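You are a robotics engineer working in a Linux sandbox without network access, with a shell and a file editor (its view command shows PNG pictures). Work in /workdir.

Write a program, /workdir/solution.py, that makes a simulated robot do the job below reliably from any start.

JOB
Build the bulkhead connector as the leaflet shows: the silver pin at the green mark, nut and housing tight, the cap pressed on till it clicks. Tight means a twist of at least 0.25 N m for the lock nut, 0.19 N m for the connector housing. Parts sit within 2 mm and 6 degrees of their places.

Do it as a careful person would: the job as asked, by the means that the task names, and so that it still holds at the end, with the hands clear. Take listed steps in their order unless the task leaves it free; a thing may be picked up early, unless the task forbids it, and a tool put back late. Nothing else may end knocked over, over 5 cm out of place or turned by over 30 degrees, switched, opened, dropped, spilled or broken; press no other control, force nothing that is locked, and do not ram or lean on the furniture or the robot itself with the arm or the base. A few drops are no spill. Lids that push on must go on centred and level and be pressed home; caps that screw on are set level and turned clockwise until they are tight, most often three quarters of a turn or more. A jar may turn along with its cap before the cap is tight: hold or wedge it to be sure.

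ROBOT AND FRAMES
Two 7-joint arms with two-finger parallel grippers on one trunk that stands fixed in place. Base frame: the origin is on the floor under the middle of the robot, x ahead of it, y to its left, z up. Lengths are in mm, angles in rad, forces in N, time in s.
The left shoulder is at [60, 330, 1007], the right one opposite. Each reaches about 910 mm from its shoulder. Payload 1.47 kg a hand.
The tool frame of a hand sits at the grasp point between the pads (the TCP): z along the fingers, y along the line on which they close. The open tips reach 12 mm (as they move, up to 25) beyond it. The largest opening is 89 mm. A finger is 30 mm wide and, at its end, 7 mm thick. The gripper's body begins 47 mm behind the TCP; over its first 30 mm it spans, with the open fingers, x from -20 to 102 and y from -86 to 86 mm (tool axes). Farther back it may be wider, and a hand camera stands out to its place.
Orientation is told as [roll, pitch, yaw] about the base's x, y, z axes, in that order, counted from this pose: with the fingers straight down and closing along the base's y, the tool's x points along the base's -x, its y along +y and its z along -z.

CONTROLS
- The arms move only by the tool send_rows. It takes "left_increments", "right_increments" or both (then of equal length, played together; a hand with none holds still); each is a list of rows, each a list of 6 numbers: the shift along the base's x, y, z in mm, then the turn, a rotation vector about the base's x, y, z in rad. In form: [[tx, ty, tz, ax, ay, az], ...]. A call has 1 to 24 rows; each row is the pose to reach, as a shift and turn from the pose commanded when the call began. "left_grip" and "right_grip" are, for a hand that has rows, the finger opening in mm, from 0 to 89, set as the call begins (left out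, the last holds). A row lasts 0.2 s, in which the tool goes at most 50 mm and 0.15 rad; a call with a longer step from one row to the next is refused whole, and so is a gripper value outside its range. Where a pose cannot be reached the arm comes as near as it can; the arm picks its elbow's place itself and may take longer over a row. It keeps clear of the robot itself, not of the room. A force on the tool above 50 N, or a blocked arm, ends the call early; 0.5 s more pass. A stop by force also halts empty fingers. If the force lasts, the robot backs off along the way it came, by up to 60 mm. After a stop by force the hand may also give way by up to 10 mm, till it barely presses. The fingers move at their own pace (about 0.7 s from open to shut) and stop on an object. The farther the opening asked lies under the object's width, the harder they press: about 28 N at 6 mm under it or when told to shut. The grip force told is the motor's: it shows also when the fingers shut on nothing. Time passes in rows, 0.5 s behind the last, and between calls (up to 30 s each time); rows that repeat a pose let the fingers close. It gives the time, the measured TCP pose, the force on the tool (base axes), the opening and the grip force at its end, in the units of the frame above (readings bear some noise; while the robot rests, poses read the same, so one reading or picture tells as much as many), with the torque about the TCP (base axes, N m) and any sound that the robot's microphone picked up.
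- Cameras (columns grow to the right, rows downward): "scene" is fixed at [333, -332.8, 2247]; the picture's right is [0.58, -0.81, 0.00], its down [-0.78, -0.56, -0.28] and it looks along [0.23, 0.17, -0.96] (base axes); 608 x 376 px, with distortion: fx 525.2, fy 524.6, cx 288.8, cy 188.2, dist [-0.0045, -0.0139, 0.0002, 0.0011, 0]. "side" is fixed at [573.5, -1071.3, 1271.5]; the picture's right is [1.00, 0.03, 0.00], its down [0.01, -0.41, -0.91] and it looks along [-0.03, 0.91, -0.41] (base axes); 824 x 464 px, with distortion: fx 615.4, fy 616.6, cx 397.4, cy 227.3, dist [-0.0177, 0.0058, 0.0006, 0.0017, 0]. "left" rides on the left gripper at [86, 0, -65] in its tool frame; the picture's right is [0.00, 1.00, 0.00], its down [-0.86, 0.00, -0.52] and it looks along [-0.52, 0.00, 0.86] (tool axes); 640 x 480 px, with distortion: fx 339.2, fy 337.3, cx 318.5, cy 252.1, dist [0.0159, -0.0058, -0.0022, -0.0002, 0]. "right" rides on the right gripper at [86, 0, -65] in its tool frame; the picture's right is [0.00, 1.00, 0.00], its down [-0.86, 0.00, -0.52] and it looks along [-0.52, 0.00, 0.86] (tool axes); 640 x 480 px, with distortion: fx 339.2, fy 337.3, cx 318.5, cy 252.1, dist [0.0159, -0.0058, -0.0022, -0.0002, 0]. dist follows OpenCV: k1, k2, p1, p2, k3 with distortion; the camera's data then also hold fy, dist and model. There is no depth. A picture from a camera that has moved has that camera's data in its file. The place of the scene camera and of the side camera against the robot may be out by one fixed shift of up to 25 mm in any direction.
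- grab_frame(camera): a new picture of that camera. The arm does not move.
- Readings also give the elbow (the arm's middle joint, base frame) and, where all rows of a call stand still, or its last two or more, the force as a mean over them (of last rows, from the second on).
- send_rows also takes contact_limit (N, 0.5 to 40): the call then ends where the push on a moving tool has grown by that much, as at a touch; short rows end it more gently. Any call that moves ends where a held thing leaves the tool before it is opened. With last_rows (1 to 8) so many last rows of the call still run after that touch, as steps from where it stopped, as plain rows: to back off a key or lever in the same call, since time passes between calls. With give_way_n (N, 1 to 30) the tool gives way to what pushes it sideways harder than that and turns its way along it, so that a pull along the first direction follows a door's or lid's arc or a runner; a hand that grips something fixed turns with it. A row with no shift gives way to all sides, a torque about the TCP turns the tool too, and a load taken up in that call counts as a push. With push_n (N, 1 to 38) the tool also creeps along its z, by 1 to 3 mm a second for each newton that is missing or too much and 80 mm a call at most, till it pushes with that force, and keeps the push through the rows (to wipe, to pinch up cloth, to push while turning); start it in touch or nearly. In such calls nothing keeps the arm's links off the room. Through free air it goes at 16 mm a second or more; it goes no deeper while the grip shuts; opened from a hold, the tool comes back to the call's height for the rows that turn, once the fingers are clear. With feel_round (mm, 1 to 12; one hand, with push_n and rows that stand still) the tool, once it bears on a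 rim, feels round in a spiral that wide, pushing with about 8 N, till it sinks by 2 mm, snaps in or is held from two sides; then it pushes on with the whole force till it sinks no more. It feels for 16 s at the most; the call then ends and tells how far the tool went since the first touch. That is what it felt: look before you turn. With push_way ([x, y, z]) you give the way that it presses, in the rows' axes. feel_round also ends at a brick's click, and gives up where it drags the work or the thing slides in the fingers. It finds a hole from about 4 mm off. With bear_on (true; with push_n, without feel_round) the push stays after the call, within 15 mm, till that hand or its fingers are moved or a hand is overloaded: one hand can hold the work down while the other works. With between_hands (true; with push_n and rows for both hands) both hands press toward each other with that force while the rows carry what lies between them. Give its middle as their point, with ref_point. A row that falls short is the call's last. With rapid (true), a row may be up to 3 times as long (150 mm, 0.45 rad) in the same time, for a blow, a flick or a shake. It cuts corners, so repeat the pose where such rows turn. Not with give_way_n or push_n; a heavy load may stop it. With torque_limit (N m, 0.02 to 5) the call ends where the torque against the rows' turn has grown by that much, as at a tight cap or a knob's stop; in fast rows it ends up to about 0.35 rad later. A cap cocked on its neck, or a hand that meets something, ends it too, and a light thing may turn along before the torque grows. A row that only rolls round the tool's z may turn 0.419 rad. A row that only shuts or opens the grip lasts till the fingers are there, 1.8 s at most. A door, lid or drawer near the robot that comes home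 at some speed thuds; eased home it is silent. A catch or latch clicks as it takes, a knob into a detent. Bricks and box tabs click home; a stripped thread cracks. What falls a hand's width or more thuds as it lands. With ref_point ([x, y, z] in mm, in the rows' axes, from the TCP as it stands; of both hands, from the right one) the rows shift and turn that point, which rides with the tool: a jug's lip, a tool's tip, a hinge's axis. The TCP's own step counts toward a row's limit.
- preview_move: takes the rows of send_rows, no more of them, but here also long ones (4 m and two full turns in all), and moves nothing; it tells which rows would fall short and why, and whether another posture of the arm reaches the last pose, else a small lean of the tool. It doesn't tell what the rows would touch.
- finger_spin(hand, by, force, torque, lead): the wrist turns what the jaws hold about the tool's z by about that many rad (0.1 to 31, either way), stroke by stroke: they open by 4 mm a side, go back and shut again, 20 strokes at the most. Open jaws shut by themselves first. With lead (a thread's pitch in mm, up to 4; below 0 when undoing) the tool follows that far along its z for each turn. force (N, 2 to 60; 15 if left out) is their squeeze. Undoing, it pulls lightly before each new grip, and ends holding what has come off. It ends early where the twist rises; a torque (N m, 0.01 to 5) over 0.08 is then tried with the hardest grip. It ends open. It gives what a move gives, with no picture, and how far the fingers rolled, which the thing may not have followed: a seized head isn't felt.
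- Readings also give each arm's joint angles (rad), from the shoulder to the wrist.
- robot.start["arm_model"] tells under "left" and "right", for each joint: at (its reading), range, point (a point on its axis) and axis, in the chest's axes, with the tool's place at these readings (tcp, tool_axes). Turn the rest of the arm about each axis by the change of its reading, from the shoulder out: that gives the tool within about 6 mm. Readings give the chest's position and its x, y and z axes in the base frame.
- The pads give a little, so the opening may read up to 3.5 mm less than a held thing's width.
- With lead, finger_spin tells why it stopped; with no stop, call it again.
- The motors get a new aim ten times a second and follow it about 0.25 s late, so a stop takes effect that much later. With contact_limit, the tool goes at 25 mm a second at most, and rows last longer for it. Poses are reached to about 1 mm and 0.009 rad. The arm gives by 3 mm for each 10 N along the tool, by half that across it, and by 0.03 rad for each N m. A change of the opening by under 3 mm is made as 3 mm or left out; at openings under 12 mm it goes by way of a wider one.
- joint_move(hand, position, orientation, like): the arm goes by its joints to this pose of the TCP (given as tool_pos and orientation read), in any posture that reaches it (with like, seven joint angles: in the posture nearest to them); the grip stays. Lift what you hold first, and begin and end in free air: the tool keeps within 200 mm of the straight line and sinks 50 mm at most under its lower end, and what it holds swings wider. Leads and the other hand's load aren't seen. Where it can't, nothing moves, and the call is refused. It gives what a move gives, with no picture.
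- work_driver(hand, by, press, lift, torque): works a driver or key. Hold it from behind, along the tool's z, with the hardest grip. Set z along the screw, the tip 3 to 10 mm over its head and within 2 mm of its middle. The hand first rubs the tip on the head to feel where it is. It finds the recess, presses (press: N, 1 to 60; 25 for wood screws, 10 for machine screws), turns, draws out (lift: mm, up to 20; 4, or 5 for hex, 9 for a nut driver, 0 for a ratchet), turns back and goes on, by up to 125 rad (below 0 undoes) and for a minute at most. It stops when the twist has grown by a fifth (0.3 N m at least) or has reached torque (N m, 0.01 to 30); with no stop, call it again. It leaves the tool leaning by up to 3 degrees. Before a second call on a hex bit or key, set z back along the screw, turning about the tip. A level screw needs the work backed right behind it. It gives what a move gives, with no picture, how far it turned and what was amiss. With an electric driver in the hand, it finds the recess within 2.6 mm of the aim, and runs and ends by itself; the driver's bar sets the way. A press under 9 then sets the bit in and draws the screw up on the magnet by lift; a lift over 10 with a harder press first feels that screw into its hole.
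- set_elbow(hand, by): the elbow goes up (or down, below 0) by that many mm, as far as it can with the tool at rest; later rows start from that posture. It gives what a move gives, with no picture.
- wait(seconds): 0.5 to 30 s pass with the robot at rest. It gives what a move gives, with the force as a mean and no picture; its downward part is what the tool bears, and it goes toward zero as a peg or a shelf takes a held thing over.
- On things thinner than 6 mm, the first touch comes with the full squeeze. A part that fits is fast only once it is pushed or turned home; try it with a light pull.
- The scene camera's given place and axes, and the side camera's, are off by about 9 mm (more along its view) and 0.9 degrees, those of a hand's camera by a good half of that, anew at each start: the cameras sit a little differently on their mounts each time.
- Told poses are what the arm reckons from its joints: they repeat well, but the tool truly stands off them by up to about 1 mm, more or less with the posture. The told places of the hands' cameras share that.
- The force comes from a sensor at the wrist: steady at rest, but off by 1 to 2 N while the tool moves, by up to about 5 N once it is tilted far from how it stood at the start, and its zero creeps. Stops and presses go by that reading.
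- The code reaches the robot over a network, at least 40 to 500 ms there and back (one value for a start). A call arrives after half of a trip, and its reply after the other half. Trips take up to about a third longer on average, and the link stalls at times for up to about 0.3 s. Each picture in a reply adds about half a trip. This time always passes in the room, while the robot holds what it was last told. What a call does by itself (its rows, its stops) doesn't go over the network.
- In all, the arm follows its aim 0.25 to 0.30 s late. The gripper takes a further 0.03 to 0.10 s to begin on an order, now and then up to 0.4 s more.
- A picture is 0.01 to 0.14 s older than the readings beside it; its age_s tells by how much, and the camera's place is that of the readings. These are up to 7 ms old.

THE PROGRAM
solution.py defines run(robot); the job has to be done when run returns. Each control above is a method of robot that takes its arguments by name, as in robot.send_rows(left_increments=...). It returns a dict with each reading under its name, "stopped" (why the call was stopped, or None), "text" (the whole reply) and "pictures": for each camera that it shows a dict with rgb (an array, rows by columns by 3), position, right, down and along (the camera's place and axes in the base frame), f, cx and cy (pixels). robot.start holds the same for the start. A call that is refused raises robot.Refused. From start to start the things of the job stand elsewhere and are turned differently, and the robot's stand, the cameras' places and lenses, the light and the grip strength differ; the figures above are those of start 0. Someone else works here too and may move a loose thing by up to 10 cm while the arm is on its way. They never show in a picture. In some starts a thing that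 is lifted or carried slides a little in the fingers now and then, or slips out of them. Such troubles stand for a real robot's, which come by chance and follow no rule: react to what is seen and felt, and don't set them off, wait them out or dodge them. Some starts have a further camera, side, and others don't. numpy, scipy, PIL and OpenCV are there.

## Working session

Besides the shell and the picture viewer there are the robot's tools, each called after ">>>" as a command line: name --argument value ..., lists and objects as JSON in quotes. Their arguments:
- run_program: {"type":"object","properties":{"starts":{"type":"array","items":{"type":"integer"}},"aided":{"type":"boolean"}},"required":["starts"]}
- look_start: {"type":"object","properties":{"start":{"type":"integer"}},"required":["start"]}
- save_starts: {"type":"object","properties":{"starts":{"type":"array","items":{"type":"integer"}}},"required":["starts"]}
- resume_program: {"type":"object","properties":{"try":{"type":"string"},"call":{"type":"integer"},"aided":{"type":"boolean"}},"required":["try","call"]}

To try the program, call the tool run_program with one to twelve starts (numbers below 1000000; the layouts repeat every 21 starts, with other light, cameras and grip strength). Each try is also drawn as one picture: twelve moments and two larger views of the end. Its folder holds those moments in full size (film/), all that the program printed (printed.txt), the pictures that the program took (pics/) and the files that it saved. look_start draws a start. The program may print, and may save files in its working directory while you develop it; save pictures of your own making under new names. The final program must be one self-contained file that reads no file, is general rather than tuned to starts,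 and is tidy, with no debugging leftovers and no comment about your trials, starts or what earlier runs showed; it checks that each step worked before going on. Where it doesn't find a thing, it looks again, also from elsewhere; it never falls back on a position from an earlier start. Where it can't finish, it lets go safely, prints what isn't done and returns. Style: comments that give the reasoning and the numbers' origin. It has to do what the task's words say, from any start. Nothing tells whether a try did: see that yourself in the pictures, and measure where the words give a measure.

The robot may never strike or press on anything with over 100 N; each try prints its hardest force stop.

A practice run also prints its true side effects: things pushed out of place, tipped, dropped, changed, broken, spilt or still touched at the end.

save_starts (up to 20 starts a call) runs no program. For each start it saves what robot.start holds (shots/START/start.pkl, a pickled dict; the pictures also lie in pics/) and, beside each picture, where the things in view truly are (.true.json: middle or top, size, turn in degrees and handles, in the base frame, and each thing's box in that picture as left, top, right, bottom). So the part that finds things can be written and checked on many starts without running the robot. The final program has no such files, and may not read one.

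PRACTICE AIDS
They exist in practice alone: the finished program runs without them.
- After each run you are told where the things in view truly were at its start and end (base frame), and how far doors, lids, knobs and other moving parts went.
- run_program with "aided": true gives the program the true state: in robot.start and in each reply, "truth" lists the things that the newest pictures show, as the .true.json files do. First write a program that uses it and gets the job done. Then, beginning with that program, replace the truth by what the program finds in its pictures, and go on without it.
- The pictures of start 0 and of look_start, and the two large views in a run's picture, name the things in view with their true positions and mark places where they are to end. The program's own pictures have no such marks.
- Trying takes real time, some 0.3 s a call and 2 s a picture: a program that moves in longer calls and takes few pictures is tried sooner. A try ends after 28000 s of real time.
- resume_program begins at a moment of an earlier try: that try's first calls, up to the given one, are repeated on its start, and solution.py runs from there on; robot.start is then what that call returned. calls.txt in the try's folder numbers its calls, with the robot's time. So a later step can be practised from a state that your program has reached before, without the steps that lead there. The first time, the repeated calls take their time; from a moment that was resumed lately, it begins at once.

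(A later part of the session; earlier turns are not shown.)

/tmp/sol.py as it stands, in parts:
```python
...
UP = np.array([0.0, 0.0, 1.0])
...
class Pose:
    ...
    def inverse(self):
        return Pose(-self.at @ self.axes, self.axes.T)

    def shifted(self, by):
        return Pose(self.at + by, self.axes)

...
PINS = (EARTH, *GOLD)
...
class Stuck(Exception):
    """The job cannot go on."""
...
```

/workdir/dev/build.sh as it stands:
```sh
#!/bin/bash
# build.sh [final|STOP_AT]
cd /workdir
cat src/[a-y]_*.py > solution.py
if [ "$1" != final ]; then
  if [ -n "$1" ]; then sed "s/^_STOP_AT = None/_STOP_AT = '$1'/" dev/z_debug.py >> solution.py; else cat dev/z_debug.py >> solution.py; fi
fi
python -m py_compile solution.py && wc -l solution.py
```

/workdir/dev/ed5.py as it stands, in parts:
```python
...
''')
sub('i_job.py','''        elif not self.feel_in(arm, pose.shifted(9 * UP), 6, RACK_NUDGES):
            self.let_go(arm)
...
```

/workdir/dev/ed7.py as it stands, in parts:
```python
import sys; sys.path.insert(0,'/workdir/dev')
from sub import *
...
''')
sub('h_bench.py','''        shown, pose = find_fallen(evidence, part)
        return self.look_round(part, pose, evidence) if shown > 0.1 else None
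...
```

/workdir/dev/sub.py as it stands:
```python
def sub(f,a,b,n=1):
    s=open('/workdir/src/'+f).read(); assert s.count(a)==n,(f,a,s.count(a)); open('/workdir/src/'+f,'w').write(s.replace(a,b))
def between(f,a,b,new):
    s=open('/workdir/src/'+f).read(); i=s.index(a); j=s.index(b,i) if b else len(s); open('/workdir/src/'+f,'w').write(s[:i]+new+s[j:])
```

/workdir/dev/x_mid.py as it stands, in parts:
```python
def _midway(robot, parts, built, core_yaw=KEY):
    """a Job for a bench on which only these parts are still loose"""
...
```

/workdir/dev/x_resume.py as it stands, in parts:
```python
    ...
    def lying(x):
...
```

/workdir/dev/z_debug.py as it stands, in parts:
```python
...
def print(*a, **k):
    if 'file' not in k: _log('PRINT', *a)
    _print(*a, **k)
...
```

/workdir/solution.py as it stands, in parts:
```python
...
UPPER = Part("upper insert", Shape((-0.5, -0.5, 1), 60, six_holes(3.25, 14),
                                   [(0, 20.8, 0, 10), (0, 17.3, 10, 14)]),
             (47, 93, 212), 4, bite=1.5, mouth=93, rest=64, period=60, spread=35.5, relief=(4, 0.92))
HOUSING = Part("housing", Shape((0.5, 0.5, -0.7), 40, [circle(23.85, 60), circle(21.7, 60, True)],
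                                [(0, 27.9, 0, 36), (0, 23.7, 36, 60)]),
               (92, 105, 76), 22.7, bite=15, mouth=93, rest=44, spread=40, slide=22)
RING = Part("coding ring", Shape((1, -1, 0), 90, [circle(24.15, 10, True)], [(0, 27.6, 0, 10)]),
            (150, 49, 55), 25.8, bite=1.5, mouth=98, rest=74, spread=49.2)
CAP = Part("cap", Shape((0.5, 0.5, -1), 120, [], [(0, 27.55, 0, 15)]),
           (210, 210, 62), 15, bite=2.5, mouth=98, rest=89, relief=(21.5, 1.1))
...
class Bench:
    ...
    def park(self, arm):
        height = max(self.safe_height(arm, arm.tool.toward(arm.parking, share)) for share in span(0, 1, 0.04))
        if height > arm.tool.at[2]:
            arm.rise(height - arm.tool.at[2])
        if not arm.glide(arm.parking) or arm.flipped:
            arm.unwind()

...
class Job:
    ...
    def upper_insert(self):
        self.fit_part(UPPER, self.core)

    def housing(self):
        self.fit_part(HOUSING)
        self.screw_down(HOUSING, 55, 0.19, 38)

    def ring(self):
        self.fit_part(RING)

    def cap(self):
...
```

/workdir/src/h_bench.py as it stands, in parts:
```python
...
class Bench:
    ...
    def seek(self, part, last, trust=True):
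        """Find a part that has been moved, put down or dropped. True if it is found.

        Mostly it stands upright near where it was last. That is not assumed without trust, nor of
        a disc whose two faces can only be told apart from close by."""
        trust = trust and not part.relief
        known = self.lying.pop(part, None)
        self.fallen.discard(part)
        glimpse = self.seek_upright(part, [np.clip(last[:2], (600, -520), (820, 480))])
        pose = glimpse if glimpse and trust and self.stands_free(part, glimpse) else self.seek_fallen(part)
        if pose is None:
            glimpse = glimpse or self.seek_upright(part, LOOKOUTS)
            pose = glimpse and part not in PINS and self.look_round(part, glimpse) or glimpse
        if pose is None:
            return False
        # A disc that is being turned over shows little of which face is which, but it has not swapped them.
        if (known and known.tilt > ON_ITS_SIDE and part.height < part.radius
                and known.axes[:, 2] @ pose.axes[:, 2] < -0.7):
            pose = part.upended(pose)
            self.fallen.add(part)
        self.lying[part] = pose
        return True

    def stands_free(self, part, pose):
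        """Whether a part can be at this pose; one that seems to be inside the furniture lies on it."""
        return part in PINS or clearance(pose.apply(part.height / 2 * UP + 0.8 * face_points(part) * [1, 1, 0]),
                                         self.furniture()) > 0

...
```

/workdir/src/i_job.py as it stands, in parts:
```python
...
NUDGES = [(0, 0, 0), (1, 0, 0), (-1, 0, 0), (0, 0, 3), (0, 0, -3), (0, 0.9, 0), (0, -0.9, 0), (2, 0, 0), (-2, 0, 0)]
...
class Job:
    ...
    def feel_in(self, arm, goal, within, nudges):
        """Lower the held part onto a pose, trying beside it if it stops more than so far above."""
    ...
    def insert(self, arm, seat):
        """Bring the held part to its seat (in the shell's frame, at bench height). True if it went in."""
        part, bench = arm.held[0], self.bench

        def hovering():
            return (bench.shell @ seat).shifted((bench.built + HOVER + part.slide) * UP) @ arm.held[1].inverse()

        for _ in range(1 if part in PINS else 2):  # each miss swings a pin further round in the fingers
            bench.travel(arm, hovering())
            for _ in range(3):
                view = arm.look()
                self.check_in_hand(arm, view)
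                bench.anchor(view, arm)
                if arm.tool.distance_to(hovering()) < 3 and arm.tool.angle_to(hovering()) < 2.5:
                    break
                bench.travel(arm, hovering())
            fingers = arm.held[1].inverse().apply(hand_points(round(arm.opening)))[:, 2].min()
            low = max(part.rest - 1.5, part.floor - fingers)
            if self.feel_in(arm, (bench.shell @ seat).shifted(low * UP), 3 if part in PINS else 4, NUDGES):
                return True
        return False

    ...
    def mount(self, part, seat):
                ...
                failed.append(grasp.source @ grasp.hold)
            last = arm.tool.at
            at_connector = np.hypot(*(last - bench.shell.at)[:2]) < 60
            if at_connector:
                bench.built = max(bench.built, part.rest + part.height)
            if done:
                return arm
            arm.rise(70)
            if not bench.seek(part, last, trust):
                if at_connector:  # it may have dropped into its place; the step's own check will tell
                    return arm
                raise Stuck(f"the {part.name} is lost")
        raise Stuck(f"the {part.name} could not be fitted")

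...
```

```bash
cd /workdir && cat > dev/ex43.py <<'EOF'
# stop heights of feel_in per part, from the debug logs
import glob,re,collections,numpy as np
D=collections.defaultdict(list)
for log in sorted(glob.glob('/workdir/runs/0[2-5]*/log.txt')):
    part=None; seq=[]; state=0
    for l in open(log):
        if l.startswith(' take'):
            part=' '.join(l.split()[1:3]); state=0
        elif l.startswith('  anchor') and part and state in(0,1): state=1
        elif state==1 and ' lower ' in l and l.startswith('    '):
            m=re.search(r' e \[(.*?)\]',l); seq.append(float(m.group(1).split()[2]))
        elif state==1 and seq and (' grip ' in l or l.startswith(('  set_down','PRINT'))):
            D[part.replace(' left','').replace(' right','')].append((log.split('/')[-2],seq,'grip' in l)); seq=[]; state=2
for p,v in D.items():
    ok=np.array([s[-1] for r,s,g in v if g]); print(p,len(v),'final stop pct',np.percentile(ok,[0,10,50,90,100]).round(1))
    if 'pin' not in p:
        for r,s,g in v:
            if len(s)>1: print('    ',r,s,g)
EOF
python dev/ex43.py | cut -c1-200
```

```text
gasket 109 final stop pct [-0.8 -0.5 -0.1  0.5  1.8]
lock nut 105 final stop pct [-0.4  1.3  1.6  2.   4. ]
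     026_start6 [4.6, 6.4, 4.3, 3.7] True
     059_start202 [5.0, 5.2, 4.8, 4.5, 4.6, 4.5, 6.9, 4.6, 7.7, 4.5, 4.6, 4.6, 4.5, 8.8] False
lower insert 111 final stop pct [-1.1 -0.5  0.1  0.5  2.2]
     026_start13 [11.3, 0.6] True
     033_start11 [15.1, 15.1, 14.9, 15.1, 15.2, 15.0, 13.4, 14.9, 15.4, 13.7, 13.9, 13.8, 13.7, 13.7, 13.7, 12.4, 13.9, 13.7] False
     033_start11 [14.9, 14.9, 14.8, 14.8, 15.0, 15.1, 13.4, 14.0, 15.3, 14.9, 15.2, 15.0, 15.1, 14.7, 15.3, 14.0, 14.7, 16.0] False
     033_start11 [13.8, 13.8, 13.9, 13.8, 13.6, 14.0, 12.3, 14.5, 13.8, 13.9, 13.8, 13.8, 13.6, 13.7, 13.8, 12.2, 14.0, 13.8] False
     033_start11 [14.9, 14.7, 14.9, 14.9, 14.7, 14.5, 13.0, 15.0, 14.6, 14.7, 14.7, 14.7, 14.8, 14.6, 14.8, 13.3, 15.1, 14.5] False
     033_start11 [15.1, 14.7, 13.7, 15.1, 15.1, 15.2, 14.4, 15.4, 15.2, 14.9, 14.7, 15.0, 15.1, 15.1, 15.1, 13.4, 15.6, 15.2] False
     033_start11 [14.4, 14.5, 14.5, 14.6, 14.6, 14.3, 12.9, 14.4, 14.4, 14.5, 12.8, 12.8, 13.8, 14.4, 14.4, 14.2, 14.2, 14.3] False
     033_start11 [14.3, 14.0, 14.7, 14.4, 14.5, 14.5, 12.8, 14.8, 14.4, 14.5, 14.5, 14.5, 14.5, 14.5, 14.5, 13.0, 13.5, 14.5] False
     033_start11 [15.3, 15.2, 15.4, 15.1, 15.0, 15.0, 13.7, 14.2, 13.5, 13.7, 13.6, 13.7, 13.9, 15.8, 15.2, 15.2, 15.3, 15.6] False
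     033_start17 [26.3, 25.3, 18.5] False
     042_start100 [14.4, -0.2] True
     042_start102 [13.5, 0.1] True
     042_start103 [10.4, 10.3, 12.1, 11.6, 13.2, 13.0, 12.7, 9.5, 12.2, 0.2] True
     042_start105 [10.8, 2.2] True
     042_start111 [13.4, 14.2, 12.0, 0.4] True
     045_start119 [13.3, -0.1] True
     047_start131 [15.6, 16.0, 14.7, 0.0] True
     052_start165 [12.9, -0.4] True
silver pin 84 final stop pct [-1.2 -0.6 -0.1  0.4  3.3]
gold pin 391 final stop pct [-1.4 -0.5  0.   0.5  2.3]
seal disc 75 final stop pct [-0.3  0.8  2.   2.8  3.2]
     023_start3 [22.9, 22.2, 0.3] True
upper insert 74 final stop pct [0.7 1.2 1.5 1.9 3.2]
housing 75 final stop pct [0.8 1.6 1.9 2.6 3.7]
     024_start0 [19.6, 3.2] True
     037_start32 [6.5, 7.4, 7.1, 7.5, 7.7, 8.6, 9.3, 20.7, 22.7, 1.5] True
     042_start111 [6.2, 6.9, 6.5, 6.9, 6.9, 8.4, 7.3, 1.9] True
     047_start122 [6.1, 6.8, 6.2, 6.1, 6.7, 7.4, 7.1, 1.6] True
     051_start159 [21.6, 3.1] True
     052_start164 [21.1, 3.1] True
     052_start168 [6.1, 6.6, 6.3, 6.4, 6.3, 6.7, 6.0, 6.0, 6.0, 5.8, 6.0, 6.1, 7.2, 6.1] False
     052_start173 [25.6, 2.1] True
coding ring 73 final stop pct [1.  1.6 2.  2.3 3.6]
     024_start0 [24.3, 18.1, 18.5, 18.7, 18.3, 18.8, 14.9, 1.4] True
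     026_start16 [23.8, 24.2, 2.1] True
     050_start143 [0.0, -0.6, -0.2] False
     052_start165 [24.1, 19.3, 1.5] True
cap 72 final stop pct [0.5 1.1 1.3 1.8 2.6]
```

```bash
cd /workdir && for r in 052_start168 047_start122 042_start111; do echo == $r; sed -n '/STEP housing/,/STEP ring/p' runs/$r/log.txt | grep -vE "^  look|calib|anchor" | cut -c1-210 | head -42; done
```

```text
== 052_start168
STEP housing call 294 cpu 23
 take housing right h15 lean 25 -> h69 lean 25 gap 7 [ 805.6 -125.4  740. ] yaw 0.0 tilt 0.0 to [665.2   0.8 784. ] cost 0.6 spare 56 113
  resight [ 804.5 -126.1  740. ] yaw 0.0 tilt 0.0 [0.85] err [-0.5  0.9 -0. ] dyaw 0.0 truetilt 0
    r lower t697 n20 [ 795.8 -128.2  780.9] e [-0.4  0.1 -0. ] h15 F [ 0.   0.1 -0.5] Mz 0.01 w 70.3 0.0 
    r grip t698 n1 [ 795.8 -128.7  780.8] e [ 0.  -0.5 -0.1] h15 F [-0.2 -0.2 -0.8] Mz 0.03 w 55.9 22.1 
  inhand housing moved [-2.1 -0.4  4.1] [-0.2  2.5 -0. ] [0.47, 0.58] | before err [-0.9  0.9  0.3] dyaw 0.0 truetilt 0 | after err [-0.9  0.   4.4] dyaw 0.0 truetilt 0
  inhand housing moved [0. 0. 0.] [0. 0. 0.] [0.54, 0.62] | before err [-0.9 -0.3  3.9] dyaw 0.0 truetilt 3 | after err [-0.9 -0.3  3.9] dyaw 0.0 truetilt 3
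    r lower t722 n56 [661.7  -7.5 824.9] e [ 0.2 -0.6  6.1] h69 F [ 0.4 -0.4 -0.3] Mz 0.04 w 55.9 21.7 ['stopped in row 12 (right hand): F']
    r lower t727 n6 [661.7  -6.4 825.4] e [-0.2 -0.4  6.6] h69 F [-0.3 -0.8 -0.8] Mz 0.0 w 55.9 21.8 ['stopped in row 5 (right hand): F']
    r lower t731 n7 [662.1  -7.8 825.1] e [1.  0.1 6.3] h69 F [ 0.2 -0.3  0.1] Mz 0.02 w 55.9 22.2 ['stopped in row 7 (right hand): F']
    r lower t736 n6 [661.2  -7.  825.2] e [ 0.5 -0.4  6.4] h68 F [ 0.1 -0.3 -1.9] Mz 0.0 w 55.9 21.8 ['stopped in row 6 (right hand): F']
    r lower t741 n7 [662.5  -7.  825.1] e [0.2 0.3 6.3] h69 F [-0.1 -0.3 -0.5] Mz 0.02 w 55.9 21.6 ['stopped in row 7 (right hand): F']
    r lower t745 n7 [662.3  -5.9 825.5] e [ 0.1 -0.8  6.7] h68 F [-0.3 -0.6 -0.6] Mz 0.0 w 55.9 22.2 ['stopped in row 6 (right hand): F']
    r lower t750 n7 [661.1  -8.3 824.8] e [0.3 0.5 6. ] h69 F [ 1.4  2.  -0.6] Mz 0.01 w 55.9 22.0 ['stopped in row 7 (right hand): F']
  inhand housing moved [0. 0. 0.] [0. 0. 0.] [0.63, 0.67] | before err [-0.6  0.4  3.9] dyaw 0.0 truetilt 1 | after err [-0.6  0.4  3.9] dyaw 0.0 truetilt 1
    r lower t770 n56 [661.7  -7.4 824.8] e [ 0.4 -0.3  6. ] h69 F [ 0.5  0.3 -0.9] Mz -0.02 w 55.9 21.6 ['stopped in row 12 (right hand): F']
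    r lower t774 n6 [661.7  -6.9 824.8] e [ 0.  -0.7  6. ] h69 F [-0.3 -0.3 -0.5] Mz 0.0 w 55.9 21.7 ['stopped in row 6 (right hand): F']
    r lower t779 n6 [661.5  -7.6 824.6] e [0.6 0.5 5.8] h69 F [-0.2  0.  -0.2] Mz -0.01 w 55.9 23.2 ['stopped in row 6 (right hand): F']
    r lower t784 n6 [660.7  -7.4 824.8] e [ 0.2 -0.6  6. ] h69 F [ 2.  -1.1 -0.4] Mz -0.03 w 55.9 22.8 ['stopped in row 6 (right hand): F']
    r lower t788 n6 [661.9  -7.5 824.9] e [-0.2 -0.   6.1] h69 F [-0.4 -0.3 -0.2] Mz 0.01 w 55.9 21.7 ['stopped in row 6 (right hand): F']
    r lower t793 n6 [661.7  -5.5 826. ] e [-0.3 -0.2  7.2] h70 F [-0.2 -0.5 -0.6] Mz 0.0 w 55.9 22.4 ['stopped in row 5 (right hand): F']
    r lower t798 n7 [661.1  -8.2 824.9] e [0.5 0.8 6.1] h70 F [ 1.7  2.2 -0.2] Mz -0.03 w 55.9 22.1 ['stopped in row 7 (right hand): F']
  set_down [ 804.5 -126.1  740. ] yaw 0.0 tilt 0.0
    r lower t812 n18 [ 798.  -128.1  780.4] e [ 1.7  0.3 10.1] h15 F [-0.2 -0.2 -0.3] Mz 0.02 w 55.9 22.1 ['stopped in row 16 (right hand): F']
    r grip t812 n1 [ 796.4 -128.8  780.4] e [-1.6 -0.7  0. ] h15 F [ 0.   0.1 -1.3] Mz -0.01 w 66.0 0.1 
  SEEK housing trust True True fallen False [ 806.7 -125.7  740. ] yaw -0.0 tilt 0.0 axis h154 err [-0.3  1.3 -0. ] dyaw 0.0 truetilt 0 cpu 0
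 take housing right h15 lean 25 -> h69 lean 25 gap 7 [ 806.7 -125.7  740. ] yaw -0.0 tilt 0.0 to [664.2   0.9 784. ] cost 0.6 spare 55 114
  resight [ 806.  -125.5  740. ] yaw -0.0 tilt 0.0 [0.86] err [-1.   1.5  0. ] dyaw 0.0 truetilt 0
    r lower t827 n20 [ 797.4 -128.2  780.9] e [-0.4 -0.5 -0. ] h14 F [-0.3 -0.1 -0.6] Mz 0.01 w 70.1 0.1 
    r grip t829 n1 [ 797.3 -128.   781. ] e [-0.1  0.2  0.1] h14 F [-0.2 -0.1 -0.6] Mz 0.02 w 55.9 22.4 
  inhand housing moved [0. 0. 0.] [0. 0. 0.] [0.58, 0.44] | before err [-0.9  0.9  0.1] dyaw 0.0 truetilt 0 | after err [-0.9  0.9  0.1] dyaw 0.0 truetilt 0
    r lower t851 n56 [661.4  -7.4 825.4] e [-0.4  0.3  1.9] h69 F [ 0.  -0.3  0.6] Mz 0.02 w 55.9 21.8 
    r grip t852 n1 [661.5  -7.3 824.2] e [ 0.1  0.1 -1.2] h69 F [ 0.   0.  -0.5] Mz 0.0 w 66.0 0.0 
  inspect housing want 44 [ 1.3  1.4 44.2] yaw -0.0 tilt 1.6 [0.63] err [1.4 1.1 0.1] dyaw 0.0 truetilt 0
    l lower t876 n14 [665.7  -0.1 815.9] e [-0.1 -0.4 -0.7] h91 F [-0.2  0.6  0.1] Mz 0.0 w 69.6 0.0 
    l grip t877 n1 [665.9   0.2 816.5] e [0.2 0.3 0.6] h91 F [-0.8  1.   0.7] Mz 0.01 w 55.9 28.0 
    l tighten t886 n39 [665.8   0.7 815.2] e [-0.1  0.5 -0.1] h-128 F [0.1 0.7 0. ] Mz 0.0 w 55.7 27.5 
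    l grip t887 n1 [665.8   0.7 815.2] e [0. 0. 0.] h-128 F [-0.2  0.7  0. ] Mz 0.0 w 70.1 0.0 
    l grip t901 n1 [665.3   0.5 817.3] e [0.1 0.  0. ] h92 F [0.1 0.7 0.3] Mz 0.0 w 55.7 28.1 
    l tighten t910 n39 [665.4   0.4 815.9] e [ 0.1 -0.1 -0.2] h-128 F [-0.5  1.1  0.1] Mz 0.01 w 55.7 27.9 
    l grip t911 n1 [665.4   0.5 816. ] e [0.  0.1 0.1] h-128 F [-0.2  0.8  0.3] Mz 0.0 w 70.1 0.0 
    l grip t924 n1 [665.8   0.5 816.8] e [-0.4 -0.4  0.1] h92 F [-1.9  0.3  0.6] Mz -0.01 w 55.9 27.9 
== 047_start122
STEP housing call 306 cpu 23
 take housing right h25 lean 25 -> h69 lean 25 gap 7 [785.4 -29.1 740. ] yaw 0.0 tilt 0.0 to [665.2   0.4 784. ] cost 0.6 spare 44 114
  resight [784.1 -28.  740. ] yaw 0.0 tilt 0.0 [0.82] err [0.1 1.  0. ] dyaw 0.0 truetilt 0
    r lower t709 n20 [776.1 -31.3 780.8] e [-0.2  0.3 -0.1] h25 F [-0.1 -0.2  0.4] Mz 0.01 w 70.0 0.2 
    r grip t711 n1 [776.1 -31.6 780.8] e [ 0.  -0.3  0. ] h25 F [ 0.  -0.1  0.4] Mz 0.0 w 56.0 16.3 
  inhand housing moved [0. 0. 0.] [0. 0. 0.] [0.58, 0.43] | before err [0.1 0.8 1.1] dyaw 0.0 truetilt 0 | after err [0.1 0.8 1.1] dyaw 0.0 truetilt 0
    r lower t732 n56 [661.7  -6.8 829.4] e [-0.4  0.1  6.1] h69 F [0.1 0.3 0.1] Mz -0.03 w 55.5 16.4 ['stopped in row 12 (right hand): F']
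    r lower t736 n6 [662.9  -5.9 830.1] e [0.5 0.1 6.8] h69 F [-0.4  0.3  0.4] Mz -0.04 w 55.5 16.5 ['stopped in row 4 (right hand): F']
    r lower t741 n7 [662.   -7.7 829.5] e [0.3 0.2 6.2] h69 F [-0.4  0.6  0.9] Mz -0.02 w 55.5 16.8 ['stopped in row 7 (right hand): F']
    r lower t746 n7 [661.5  -6.4 829.4] e [0.3 0.2 6.1] h68 F [0.  0.  0.9] Mz -0.01 w 55.5 16.4 ['stopped in row 7 (right hand): F']
    r lower t750 n6 [663.1  -7.  830. ] e [0.2 0.3 6.7] h69 F [-0.7  0.1  0.5] Mz -0.03 w 55.5 16.6 ['stopped in row 5 (right hand): F']
    r lower t754 n7 [662.6  -5.2 830.7] e [-0.2 -0.1  7.4] h69 F [-0.6 -0.2  0.6] Mz -0.04 w 55.5 16.1 ['stopped in row 6 (right hand): F']
    r lower t759 n8 [661.4  -7.9 830.4] e [0.  0.9 7.1] h69 F [ 1.4  1.9 -0.7] Mz -0.04 w 55.5 16.7 ['stopped in row 8 (right hand): F']
  inhand housing moved [-1.1  0.1 -5.7] [ 0.2 -0.8  0. ] [0.32, 0.51] | before err [0.8 0.8 4.2] dyaw 0.0 truetilt 2 | after err [ 0.2 -0.6 -1.5] dyaw 0.0 truetilt 2
  inhand housing moved [0. 0. 0.] [0. 0. 0.] [0.52, 0.52] | before err [-0.5 -0.8 -0.6] dyaw 0.0 truetilt 1 | after err [-0.5 -0.8 -0.6] dyaw 0.0 truetilt 1
    r lower t782 n56 [662.9  -5.7 830.7] e [0.6 0.6 1.6] h69 F [-1.1  0.7  2.2] Mz -0.01 w 55.5 16.5 
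    r grip t783 n1 [663.1  -6.1 829.4] e [ 0.2 -0.4 -1.3] h69 F [-0.2  0.   0.3] Mz -0.02 w 65.2 0.0 
  inspect housing want 44 [-0.4  0.4 43.7] yaw 0.0 tilt 0.7 [0.58] err [ 0.3 -0.3 -0.3] dyaw 0.0 truetilt 0
    l lower t806 n14 [665.1  -0.7 817.2] e [-0.3 -0.2  0.6] h91 F [ 0.3  0.1 -0.4] Mz 0.05 w 69.6 0.1 
    l grip t807 n1 [665.2  -0.8 817.3] e [ 0.1 -0.1  0.1] h91 F [0.6 0.  0.3] Mz 0.04 w 56.0 27.8 
    l tighten t816 n39 [665.3   0.1 816. ] e [ 0.1  0.9 -0.1] h-129 F [-0.9  3.4  0.6] Mz 0.07 w 56.0 27.9 
    l grip t818 n1 [665.2  -0.4 816. ] e [-0.1 -0.5  0. ] h-129 F [ 0.3  0.1 -0.3] Mz 0.04 w 70.0 0.2 
    l grip t831 n1 [665.4  -0.7 816.5] e [-0.1  0.   0.4] h92 F [-0.2  0.   0.2] Mz 0.03 w 55.5 27.6 
    l tighten t840 n39 [665.    0.1 815.6] e [-0.4  0.8  0.3] h-129 F [-1.2  2.4  0.1] Mz 0.06 w 55.5 28.1 
    l grip t841 n1 [664.8  -0.4 815.8] e [-0.2 -0.5  0.2] h-129 F [ 0.4  0.  -0.5] Mz 0.03 w 70.0 0.0 
    l grip t854 n1 [665.   -0.8 816.3] e [-0.8 -0.5  0.1] h91 F [ 1.   0.3 -0.3] Mz 0.04 w 55.5 27.8 
    l tighten t864 n39 [665.4   0.1 815.6] e [0.4 0.9 0.5] h-128 F [-1.2  3.6  0.2] Mz 0.06 w 55.5 27.7 
    l grip t865 n1 [665.6  -0.9 815.5] e [ 0.2 -1.  -0.1] h-128 F [ 0.6 -0.2 -0.4] Mz 0.03 w 70.0 0.1 
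    l grip t878 n1 [665.4  -0.2 817.6] e [-0.3  0.1  1.2] h92 F [-1.7  1.   1.5] Mz 0.02 w 56.0 28.0 
    l tighten t887 n39 [665.2  -0.3 816.3] e [-0.2 -0.1 -0.1] h-128 F [-2.3  0.7  3.3] Mz 0.08 w 56.0 28.1 
    l grip t889 n1 [665.2  -0.4 816.1] e [ 0.  -0.1 -0.2] h-128 F [ 0.6  0.  -0.3] Mz 0.03 w 70.0 0.0 
    l grip t902 n1 [665.4  -0.3 816.9] e [-0.4  0.1  1.1] h92 F [-1.5  0.5 -0.4] Mz 0.05 w 55.5 27.9 
    l tighten t910 n39 [665.1   0.  816. ] e [-0.3  0.3  0.3] h-95 F [ 0.8 -0.3  0.1] Mz -0.02 w 55.5 28.0 ['stopped in row 12 (left hand): the torque grew by the amount asked; the commanded pose is now the mea
    l bear t912 n3 [665.    0.1 816. ] e [-0.1  0.1  0. ] h-96 F [ 0.2 -0.1  0. ] Mz 0.1 w 55.5 28.0 
    l bear t913 n3 [665.    0.1 816. ] e [0. 0. 0.] h-98 F [ 0.1 -0.1 -0.3] Mz 0.29 w 55.5 27.8 
    l bear t914 n3 [665.    0.1 816. ] e [0. 0. 0.] h-100 F [ 0.   0.  -0.4] Mz 0.29 w 55.5 28.0 
    l bear t915 n3 [665.    0.1 816. ] e [0. 0. 0.] h-101 F [ 0.1 -0.4 -0.4] Mz 0.34 w 55.5 27.4 
    l grip t916 n1 [665.1   0.2 816. ] e [0.1 0.1 0. ] h-102 F [ 0.4 -0.2 -0.5] Mz 0.03 w 70.0 0.0 
STEP ring call 399 cpu 24
== 042_start111
STEP housing call 313 cpu 23
 take housing left h-35 lean 38 -> h17 lean 38 gap 7 [871.7 101.9 740. ] yaw 0.0 tilt 0.0 to [714.1  50.1 784. ] cost 6.5 spare 19 124
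  resight [870. 101. 740.] yaw -0.0 tilt 0.0 [0.85] err [-0. -0. -0.] dyaw 0.0 truetilt 0
    l lower t801 n20 [858.  108.4 781.6] e [-0.1 -0.9  0.4] h-35 F [-0.1  0.4 -0.5] Mz 0.0 w 69.5 0.1 
    l grip t803 n1 [857.9 109.7 781.4] e [-0.1  1.3 -0.2] h-35 F [-0.2  0.5 -0.3] Mz 0.01 w 55.5 27.5 
  inhand housing moved [0. 0. 0.] [0. 0. 0.] [0.77, 0.75] | before err [0.4 0.4 0. ] dyaw 0.0 truetilt 0 | after err [0.4 0.4 0. ] dyaw 0.0 truetilt 0
    l lower t822 n41 [700.7  46.  830.1] e [ 0.4 -0.4  6.2] h17 F [-0.2  0.2  0.1] Mz 0.01 w 55.5 27.5 ['stopped in row 19 (left hand): F']
    l lower t827 n6 [701.9  46.5 830.8] e [ 0.7 -0.2  6.9] h17 F [0.2 0.4 0.9] Mz -0.02 w 55.5 27.6 ['stopped in row 6 (left hand): F']
    l lower t833 n7 [699.8  45.9 830.4] e [ 0.5 -0.2  6.5] h17 F [ 0.5 -0.1  0.7] Mz 0.02 w 55.5 27.8 ['stopped in row 7 (left hand): F']
    l lower t838 n7 [700.5  47.  830.8] e [ 0.5 -0.3  6.9] h17 F [-0.3  0.   0.6] Mz 0.0 w 55.5 27.8 ['stopped in row 7 (left hand): F']
    l lower t844 n7 [700.8  45.6 830.8] e [0.3 0.  6.9] h17 F [-0.9  0.5  0.2] Mz 0.02 w 55.5 27.8 ['stopped in row 6 (left hand): F']
    l lower t849 n7 [702.9  46.2 832.3] e [ 0.7 -0.8  8.4] h17 F [0.  0.1 0.7] Mz 0.0 w 55.5 28.1 ['stopped in row 5 (left hand): F']
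    l lower t854 n8 [699.4  45.7 831.2] e [ 1.  -0.1  7.3] h17 F [ 2.9 -0.6 -0.7] Mz 0.03 w 55.5 28.1 ['stopped in row 7 (left hand): F']
  inhand housing moved [-1.9  0.1 -3.4] [-0.1  1.6  0. ] [0.49, 0.56] | before err [-0.4  0.   4.9] dyaw 0.0 truetilt 4 | after err [-1.5 -0.2  1.5] dyaw 0.0 truetilt 4
  inhand housing moved [ 4.4 -0.2 -1.4] [-0.3 -5.6 -0. ] [0.58, 0.72] | before err [-2.  -0.3  1.5] dyaw 0.0 truetilt 5 | after err [-0.5  0.  -0.1] dyaw 0.0 truetilt 5
  inhand housing moved [0. 0. 0.] [0. 0. 0.] [0.69, 0.69] | before err [ 0.  -0.6 -0.4] dyaw 0.0 truetilt 0 | after err [ 0.  -0.6 -0.4] dyaw 0.0 truetilt 0
    l lower t880 n41 [701.2  46.3 831.8] e [0.5 0.5 1.9] h17 F [-1.1  0.   1.2] Mz 0.03 w 55.5 27.7 
    l grip t881 n1 [700.9  46.5 830. ] e [-0.3  0.2 -1.8] h17 F [-0.3 -0.1  0.2] Mz 0.01 w 66.1 0.1 
  inspect housing want 44 [-0.1  0.5 44.3] yaw 0.0 tilt 0.3 [0.5] err [-0.2 -0.1  0.3] dyaw 0.0 truetilt 0
    l lower t901 n14 [714.6  50.2 816.3] e [-0.2 -0.3 -0.3] h97 F [-0.1 -0.4  0.1] Mz 0.01 w 69.9 0.2 
    l grip t903 n1 [714.5  50.2 816.9] e [-0.1  0.   0.6] h97 F [ 0.9 -0.2  0.5] Mz -0.01 w 55.9 27.5 
    l tighten t912 n39 [715.1  50.9 815.6] e [ 0.6  0.7 -0.1] h-124 F [2.8 0.2 2.2] Mz 0.06 w 55.9 28.2 
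    l grip t914 n1 [714.8  49.4 814.8] e [-0.3 -1.5 -0.8] h-124 F [ 0.  -0.4 -0.1] Mz 0.02 w 69.9 0.0 
    l grip t929 n1 [714.7  51.5 816.2] e [0.1 0.  0.2] h97 F [ 0.9 -0.5  0.4] Mz 0.03 w 55.5 28.0 
    l tighten t938 n39 [714.6  49.8 814.9] e [-0.1 -1.7 -0.1] h-123 F [ 0.7 -3.  -0.1] Mz 0.04 w 55.5 27.5 
    l grip t940 n1 [714.8  51.1 814.9] e [0.2 1.3 0. ] h-123 F [-0.1 -0.5 -0.2] Mz 0.01 w 69.9 0.0 
    l grip t955 n1 [715.2  50.7 817.1] e [0.  0.1 0.1] h97 F [0.1 0.  0.2] Mz 0.01 w 55.9 27.7 
    l tighten t964 n39 [714.9  50.9 815.8] e [-0.3  0.2 -0.1] h-123 F [ 0.8 -0.9  2.6] Mz 0.04 w 55.9 27.9 
    l grip t965 n1 [714.4  51.  815.1] e [-0.5  0.1 -0.7] h-123 F [ 0.2 -0.6 -0.1] Mz 0.01 w 69.9 0.0 
    l grip t980 n1 [714.9  50.2 816.7] e [0.  0.  0.1] h97 F [-0.2 -0.4  0.2] Mz 0.01 w 55.9 27.8 
    l tighten t991 n39 [715.5  50.7 815.5] e [0.6 0.5 0. ] h-123 F [ 0.6  0.7 -0.2] Mz 0.03 w 55.9 28.2 
    l grip t993 n1 [715.4  50.6 815.9] e [-0.1 -0.1  0.4] h-123 F [-0.3 -0.6 -0.2] Mz 0.01 w 69.9 0.1 
    l grip t1008 n1 [714.8  50.4 816.6] e [0.4 0.2 0.2] h97 F [-0.1 -0.5  0.1] Mz 0.02 w 55.5 27.8 
    l tighten t1017 n39 [715.1  50.2 815.5] e [ 0.3 -0.2  0.1] h-90 F [-0.4 -0.2 -0.1] Mz -0.05 w 55.5 27.7 ['stopped in row 12 (left hand): the torque grew by the amount asked; the commanded pose is now the me
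    l bear t1018 n3 [715.2  50.3 815.5] e [0.1 0.1 0. ] h-91 F [-0.4 -0.3 -0.1] Mz 0.08 w 55.5 28.4 
    l bear t1020 n3 [715.1  50.2 815.5] e [-0.1 -0.1  0. ] h-93 F [-0.5 -0.3 -0.3] Mz 0.3 w 55.5 27.9 
    l bear t1021 n3 [715.1  50.2 815.5] e [0. 0. 0.] h-94 F [-0.5 -0.5  0. ] Mz 0.29 w 55.5 28.7 
    l bear t1023 n3 [715.1  50.2 815.5] e [0. 0. 0.] h-96 F [-0.7 -0.7  0. ] Mz 0.33 w 55.5 28.2 
    l grip t1024 n1 [715.1  50.2 815.5] e [0. 0. 0.] h-97 F [-0.3 -0.5 -0.2] Mz 0.01 w 69.9 0.1 
STEP ring call 405 cpu 25
```

```bash
cd /workdir && cat > dev/ed8.py <<'EOF'
import sys; sys.path.insert(0,'/workdir/dev')
from sub import *
sub('i_job.py','''            if self.feel_in(arm, (bench.shell @ seat).shifted(low * UP), 3 if part in PINS else 4, NUDGES):
''','''            # A part may hang 5 mm lower in the fingers than it seems; one that has missed stops 10 mm short.
            if self.feel_in(arm, (bench.shell @ seat).shifted(low * UP), 3 if part in PINS else 7.5, NUDGES):
''')
sub('i_job.py','''            if not bench.seek(part, last, trust):
                if at_connector:  # it may have dropped into its place; the step's own check will tell
                    return arm
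                raise Stuck(f"the {part.name} is lost")
''','''            found = bench.seek(part, last, trust)
            if at_connector and (not found or bench.on_barrel(part)):
                bench.forget(part)  # it may have dropped into its place; the step's own check will tell
                return arm
            if not found:
                raise Stuck(f"the {part.name} is lost")
''')
sub('h_bench.py','''        known = self.lying.pop(part, None)
        self.fallen.discard(part)
''','''        known = self.forget(part)
''')
sub('h_bench.py','''    def stands_free(self, part, pose):''','''    def forget(self, part):
        """Strike a part off the loose ones. Gives the pose that it had."""
        self.fallen.discard(part)
        return self.lying.pop(part, None)

    def on_barrel(self, part):
        """Whether a loose part has come to sit as it should. Lifted off a thread, it would take the shell along."""
        pose = self.shell.inverse() @ self.lying[part]
        return pose.tilt < 7 and np.hypot(*pose.at[:2]) < 4 and pose.at[2] < part.rest + 6

    def stands_free(self, part, pose):''')
EOF
python dev/ed8.py && dev/build.sh
```

```text
1958 solution.py
```

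>>> resume_program --try "056_start202" --call 173 --aided true

```text
start 202: the program ran to its end; ended at 1694 s after 488 calls; force stops 0; side effects: none; picture: runs/060_start202/film.png
truly, at the start (base frame, mm): flange gasket middle [665.0, 120.0, 756.0], turned -90.0 degrees; lower insert middle [574.0, -208.0, 755.0], turned -1.0 degrees; earth pin middle [685.0, -235.0, 787.0], turned -90.0 degrees; contact pin middle [685.0, -271.0, 785.0], turned -90.0 degrees; contact pin middle [645.0, -199.0, 785.0], turned -90.0 degrees; contact pin middle [645.0, -235.0, 785.0], turned -90.0 degrees; contact pin middle [645.0, -271.0, 785.0], turned -90.0 degrees; contact pin middle [685.0, -199.0, 785.0], turned -90.0 degrees; seal disc middle [559.0, 171.0, 744.0], turned -79.0 degrees; upper insert middle [749.0, 37.0, 747.0], turned -140.0 degrees; coding ring middle [568.0, -322.0, 745.0], turned 90.0 degrees; lock nut middle [559.0, 50.0, 745.0], turned 175.0 degrees; connector housing middle [792.0, -122.0, 770.0], turned -119.0 degrees; dust cap middle [702.0, -409.0, 747.0], turned -138.0 degrees; connector shell middle [665.0, -50.0, 763.0], turned -90.0 degrees
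truly, at the end (base frame, mm): flange gasket middle [665.0, -50.0, 766.0], turned -97.0 degrees; lower insert middle [666.0, -50.0, 779.0], turned -93.0 degrees; earth pin middle [664.0, -62.0, 790.0], turned -65.0 degrees; contact pin middle [676.0, -57.0, 788.0], turned -33.0 degrees; contact pin middle [654.0, -43.0, 788.0], turned -33.0 degrees; contact pin middle [665.0, -38.0, 788.0], turned -92.0 degrees; contact pin middle [676.0, -44.0, 788.0], turned -39.0 degrees; contact pin middle [654.0, -56.0, 788.0], turned -72.0 degrees; seal disc middle [665.0, -50.0, 800.0], turned 27.0 degrees; upper insert middle [664.0, -50.0, 811.0], turned -152.0 degrees; coding ring middle [665.0, -49.0, 819.0], turned -87.0 degrees; lock nut middle [665.0, -50.0, 772.0], turned 149.0 degrees; connector housing middle [665.0, -50.0, 808.0], turned -102.0 degrees; dust cap middle [665.0, -50.0, 835.0], turned -89.0 degrees
the silver pin slipped out of the fingers; looking again
the gold pin slipped out of the fingers; looking again
```

```bash
cd /workdir && ls runs/055_start209 | grep -v pkl; ls runs | tail -22; for r in 054_start209 055_start209 057_start*; do echo == $r; ls runs/$r/*.py 2>/dev/null; head -3 runs/$r/calls.txt | cut -c1-200; done; grep -E "SEEK|take|STEP|PRINT|inspect" runs/055_start209/log.txt | cut -c1-200; sed -n 315,335p runs/053_start209/calls.txt | cut -c1-150
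```

```text
calls.txt
film
film.png
log.txt
pics
printed.txt
solution.py
052_start171
052_start172
052_start173
053_start200
053_start201
053_start202
053_start203
053_start204
053_start205
053_start206
053_start207
053_start208
053_start209
053_start210
053_start211
054_start209
055_start209
056_start202
057_start202
058_start202
059_start202
060_start202
== 054_start209
runs/054_start209/solution.py
1 3.5 s joint_move
2 7.2 s joint_move
3 9.6 s send_rows
== 055_start209
runs/055_start209/solution.py
1 3.5 s joint_move
2 7.2 s joint_move
3 9.6 s send_rows
== 057_start*
runs/057_start202/solution.py
1 3.5 s joint_move
2 6.8 s joint_move
3 9.3 s send_rows
 take upper insert left h-32 lean -38 -> h-134 lean 46 gap 7 [733.3  97.1 754. ] yaw -31.7 tilt 180.0 to [573.  100.  761.6] cost 5.1 spare -1 64
PRINT upper insert [573.  100.  761.6] yaw -134.0 tilt 96.2 [576.3  95.8 760.8] yaw 134.6 tilt 90.1 err [ 0.3  0.9 -0.2] dyaw 0.6 truetilt 90 [{'name': 'upper insert', 'centre': [571.0, 90.0, 761.0], 
 take upper insert left h44 lean 31 -> h16 lean -27 gap 7 [576.3  95.8 760.8] yaw 134.6 tilt 90.1 to [582.7 102.6 751. ] cost 1.8 spare 192 52
PRINT upper insert [582.7 102.6 751. ] yaw 28.4 tilt 32.1 [577.3  99.7 740. ] yaw -100.2 tilt 0.0 err [ 0.3  0.7 -0. ] dyaw -0.2 truetilt 0 [{'name': 'upper insert', 'centre': [577.0, 99.0, 747.0], 's
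  SEEK upper insert trust True True fallen False [577.5 100.4 740. ] yaw 19.7 tilt 0.0 axis h2 err [ 0.5  1.4 -0. ] dyaw -0.3 truetilt 0 cpu 1
 take cap right h-0 lean -38 -> h-117 lean 47 gap 7 [ 729.  -391.7  755. ] yaw 0.0 tilt 180.0 to [ 612.5 -400.   768.7] cost 4.3 spare -1 68
PRINT cap [ 612.5 -400.   768.7] yaw -117.0 tilt 95.1 [ 611.4 -414.9  766.9] yaw 150.9 tilt 90.0 err [ 0.  -0.3 -1.1] dyaw 0.0 truetilt 90 [{'name': 'dust cap', 'centre': [615.0, -408.0, 768.0], 'size
PRINT wrong way
 take cap right h62 lean 19 -> h-47 lean -37 gap 7 [ 618.6 -401.7  766.9] yaw 150.9 tilt 90.0 to [ 582.  -396.3  755.3] cost 1.4 spare 188 61
PRINT cap [ 582.  -396.3  755.3] yaw 131.2 tilt 33.6 [ 586.4 -398.5  740. ] yaw 106.7 tilt 0.0 err [ 0.4 -0.5  0.5] dyaw 0.0 truetilt 180 [{'name': 'dust cap', 'centre': [586.0, -398.0, 747.0], 'size'
  SEEK cap trust True True fallen False [ 586.3 -398.2  740. ] yaw 0.0 tilt 0.0 axis h19 err [ 0.3 -0.2  0.5] dyaw 0.0 truetilt 180 cpu 0
315 712.5 s grab_frame
316 714.2 s send_rows
317 716.2 s send_rows
318 718.0 s send_rows
319 720.5 s send_rows
320 722.7 s send_rows
321 724.9 s send_rows
322 727.4 s send_rows
323 727.5 s grab_frame
324 731.0 s send_rows
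325 731.1 s grab_frame
326 732.9 s send_rows
327 734.9 s send_rows
328 736.7 s send_rows
329 739.2 s send_rows
330 742.6 s send_rows
331 742.7 s grab_frame
332 744.0 s send_rows
333 745.4 s send_rows
334 750.4 s send_rows
335 752.3 s send_rows
```

```bash
cd /workdir && tail -40 runs/055_start209/solution.py; wc -l runs/055_start209/calls.txt; tail -3 runs/055_start209/calls.txt
```

```text
def _(old, s, robot):
    old(s, robot); _T['job'] = s
def _step(cls, n):
    @_wrap(cls, n)
    def _(old, s, *a):
        _T['step'] = n; _log('STEP', n, 'call', _N[1], 'cpu %.0f' % _time.process_time())
        if n == _STOP_AT: raise Stuck('debug stop')
        return old(s, *a)
_STOP_AT = None
_step(Bench, 'survey')
for _n in ('gasket', 'nut', 'lower_insert', 'pins', 'seal', 'upper_insert', 'housing', 'ring', 'cap'): _step(Job, _n)
_run = run
def run(robot):
    try: _run(robot)
    except Exception: _log(_tb.format_exc()); raise
    _log('END call', _N[1], 'cpu %.0f' % _time.process_time())

def _midway(robot, parts, built, core_yaw=KEY):
    """a Job for a bench on which only these parts are still loose"""
    job = Job(robot); b = job.bench; _T['step'] = 'mid'
    for arm in b.arms: b.park(arm); arm.unwind()
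    views = list(b.overviews(LOOKOUTS[:4]))
    b.fixture = b.shell = b.best_sighting(find_plate, views, 'fixture')
    for arm in b.arms: b.calibrate(arm)
    b.rack = b.best_sighting(find_rack, views, 'rack')
    for part in parts: b.lying[part] = b.best_sighting(lambda view: b.find(view, part), views, part.name)
    b.stand = Pose(b.fixture.at + [0, 170, 0], b.fixture.axes); b.built = built
    b.first_views, b.first_parts = views[:4], b.skins(); job.core = Pose(np.zeros(3), spin(core_yaw))
    return job
def run(robot):
    job = _midway(robot, (UPPER, HOUSING, RING, CAP), 93); b = job.bench
    for part in (UPPER, CAP):
        b.lying[part] = part.upended(b.lying[part]); b.fallen.add(part); _T['step'] = part.name[:3]
        for stage in range(2):
            grasp, home = job.plan(part, CENTRE, []); job.take(grasp); job.set_down(grasp.arm, grasp.target); grasp.arm.rise(70)
            p = b.look_round(part, grasp.target); print(part.name, _ps(grasp.target), _ps(p), p and _truth(part, p), [t for t in _T['now'] if t['name'] == _NAMES[part]])
            if p is None: p = grasp.target
            if p.axes[:, 2] @ grasp.target.axes[:, 2] < 0: p = part.upended(p); print('wrong way')
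            b.lying[part] = p
        b.seek(part, p.at)
455 runs/055_start209/calls.txt
453 1082.7 s grab_frame
454 1088.7 s send_rows
455 1088.8 s grab_frame
```

```bash
cd /workdir && dev/build.sh && cat dev/x_mid.py >> solution.py && cat >> solution.py <<'EOF'
def run(robot):
    job = _midway(robot, (UPPER, HOUSING, RING, CAP), 93); b = job.bench
    try:
        for part in (UPPER, CAP):
            b.seek(part, b.lying[part].at)
        job.upper_insert(); job.housing(); job.ring(); job.cap()
    except Stuck as e: print('STUCK', e)
    for arm in b.arms: b.park(arm)
EOF
```

```text
1958 solution.py
```

>>> resume_program --try "053_start209" --call 323 --aided true

```text
start 209: the program ran to its end; ended at 1522 s after 310 calls; force stops 0; side effects: none; picture: runs/061_start209/film.png
truly, at the start (base frame, mm): flange gasket middle [665.0, 70.0, 756.0], turned -90.0 degrees; lower insert middle [894.0, 84.0, 755.0], turned -4.0 degrees; earth pin middle [685.0, -285.0, 787.0], turned -90.0 degrees; contact pin middle [685.0, -321.0, 785.0], turned -90.0 degrees; contact pin middle [645.0, -249.0, 785.0], turned -90.0 degrees; contact pin middle [645.0, -285.0, 785.0], turned -90.0 degrees; contact pin middle [645.0, -321.0, 785.0], turned -90.0 degrees; contact pin middle [685.0, -249.0, 785.0], turned -90.0 degrees; seal disc middle [790.0, -43.0, 744.0], turned 123.0 degrees; upper insert middle [748.0, 260.0, 747.0], turned -128.0 degrees; coding ring middle [567.0, -203.0, 745.0], turned 12.0 degrees; lock nut middle [590.0, 171.0, 745.0], turned 28.0 degrees; connector housing middle [783.0, -229.0, 770.0], turned -66.0 degrees; dust cap middle [729.0, -392.0, 747.0], turned -49.0 degrees; connector shell middle [665.0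, -100.0, 763.0], turned -90.0 degrees
truly, at the end (base frame, mm): flange gasket middle [665.0, -99.0, 766.0], turned -103.0 degrees; lower insert middle [666.0, -99.0, 779.0], turned -91.0 degrees; earth pin middle [665.0, -112.0, 790.0], turned -92.0 degrees; contact pin middle [676.0, -94.0, 788.0], turned -61.0 degrees; contact pin middle [655.0, -106.0, 788.0], turned -54.0 degrees; contact pin middle [665.0, -87.0, 788.0], turned -92.0 degrees; contact pin middle [654.0, -93.0, 788.0], turned -30.0 degrees; seal disc middle [665.0, -99.0, 800.0], turned 149.0 degrees; upper insert middle [665.0, -99.0, 811.0], turned 149.0 degrees; coding ring middle [665.0, -100.0, 819.0], turned 68.0 degrees; lock nut middle [665.0, -100.0, 772.0], turned 42.0 degrees; connector housing middle [665.0, -100.0, 808.0], turned -31.0 degrees; dust cap middle [665.0, -100.0, 835.0], turned -21.0 degrees; connector leaflet middle [966.0, -218.0, 873.0], turned -90.0 degrees; connector shell middle [665.0, -100.0, 763.0], turned -91.0 degrees
the housing slipped out of the fingers; looking again
```

>>> resume_program --try "055_start209" --call 455 --aided true

```text
start 209: the program ran to its end; ended at 1751 s after 260 calls; force stops 0; side effects: none; picture: runs/062_start209/film.png
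truly, at the start (base frame, mm): flange gasket middle [665.0, 70.0, 756.0], turned -90.0 degrees; lower insert middle [894.0, 84.0, 755.0], turned -4.0 degrees; earth pin middle [685.0, -285.0, 787.0], turned -90.0 degrees; contact pin middle [685.0, -321.0, 785.0], turned -90.0 degrees; contact pin middle [645.0, -249.0, 785.0], turned -90.0 degrees; contact pin middle [645.0, -285.0, 785.0], turned -90.0 degrees; contact pin middle [645.0, -321.0, 785.0], turned -90.0 degrees; contact pin middle [685.0, -249.0, 785.0], turned -90.0 degrees; seal disc middle [790.0, -43.0, 744.0], turned 123.0 degrees; upper insert middle [748.0, 260.0, 747.0], turned -128.0 degrees; coding ring middle [567.0, -203.0, 745.0], turned 12.0 degrees; lock nut middle [590.0, 171.0, 745.0], turned 28.0 degrees; connector housing middle [783.0, -229.0, 770.0], turned -66.0 degrees; dust cap middle [729.0, -392.0, 747.0], turned -49.0 degrees; connector shell middle [665.0, -100.0, 763.0], turned -90.0 degrees
truly, at the end (base frame, mm): flange gasket middle [665.0, -99.0, 766.0], turned -103.0 degrees; lower insert middle [666.0, -100.0, 779.0], turned -91.0 degrees; earth pin middle [665.0, -112.0, 790.0], turned -90.0 degrees; contact pin middle [676.0, -94.0, 788.0], turned -60.0 degrees; contact pin middle [654.0, -106.0, 788.0], turned -60.0 degrees; contact pin middle [665.0, -87.0, 788.0], turned -92.0 degrees; contact pin middle [654.0, -93.0, 788.0], turned -30.0 degrees; seal disc middle [665.0, -100.0, 800.0], turned 150.0 degrees; upper insert middle [665.0, -99.0, 811.0], turned 149.0 degrees; coding ring middle [666.0, -99.0, 819.0], turned 68.0 degrees; lock nut middle [665.0, -100.0, 772.0], turned 42.0 degrees; connector housing middle [665.0, -100.0, 808.0], turned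 -43.0 degrees; dust cap middle [665.0, -100.0, 835.0], turned 109.0 degrees; connector leaflet middle [966.0, -218.0, 873.0], turned -90.0 degrees; connector shell middle [665.0, -100.0, 763.0], turned -91.0 degrees
the cap slipped out of the fingers; looking again
```

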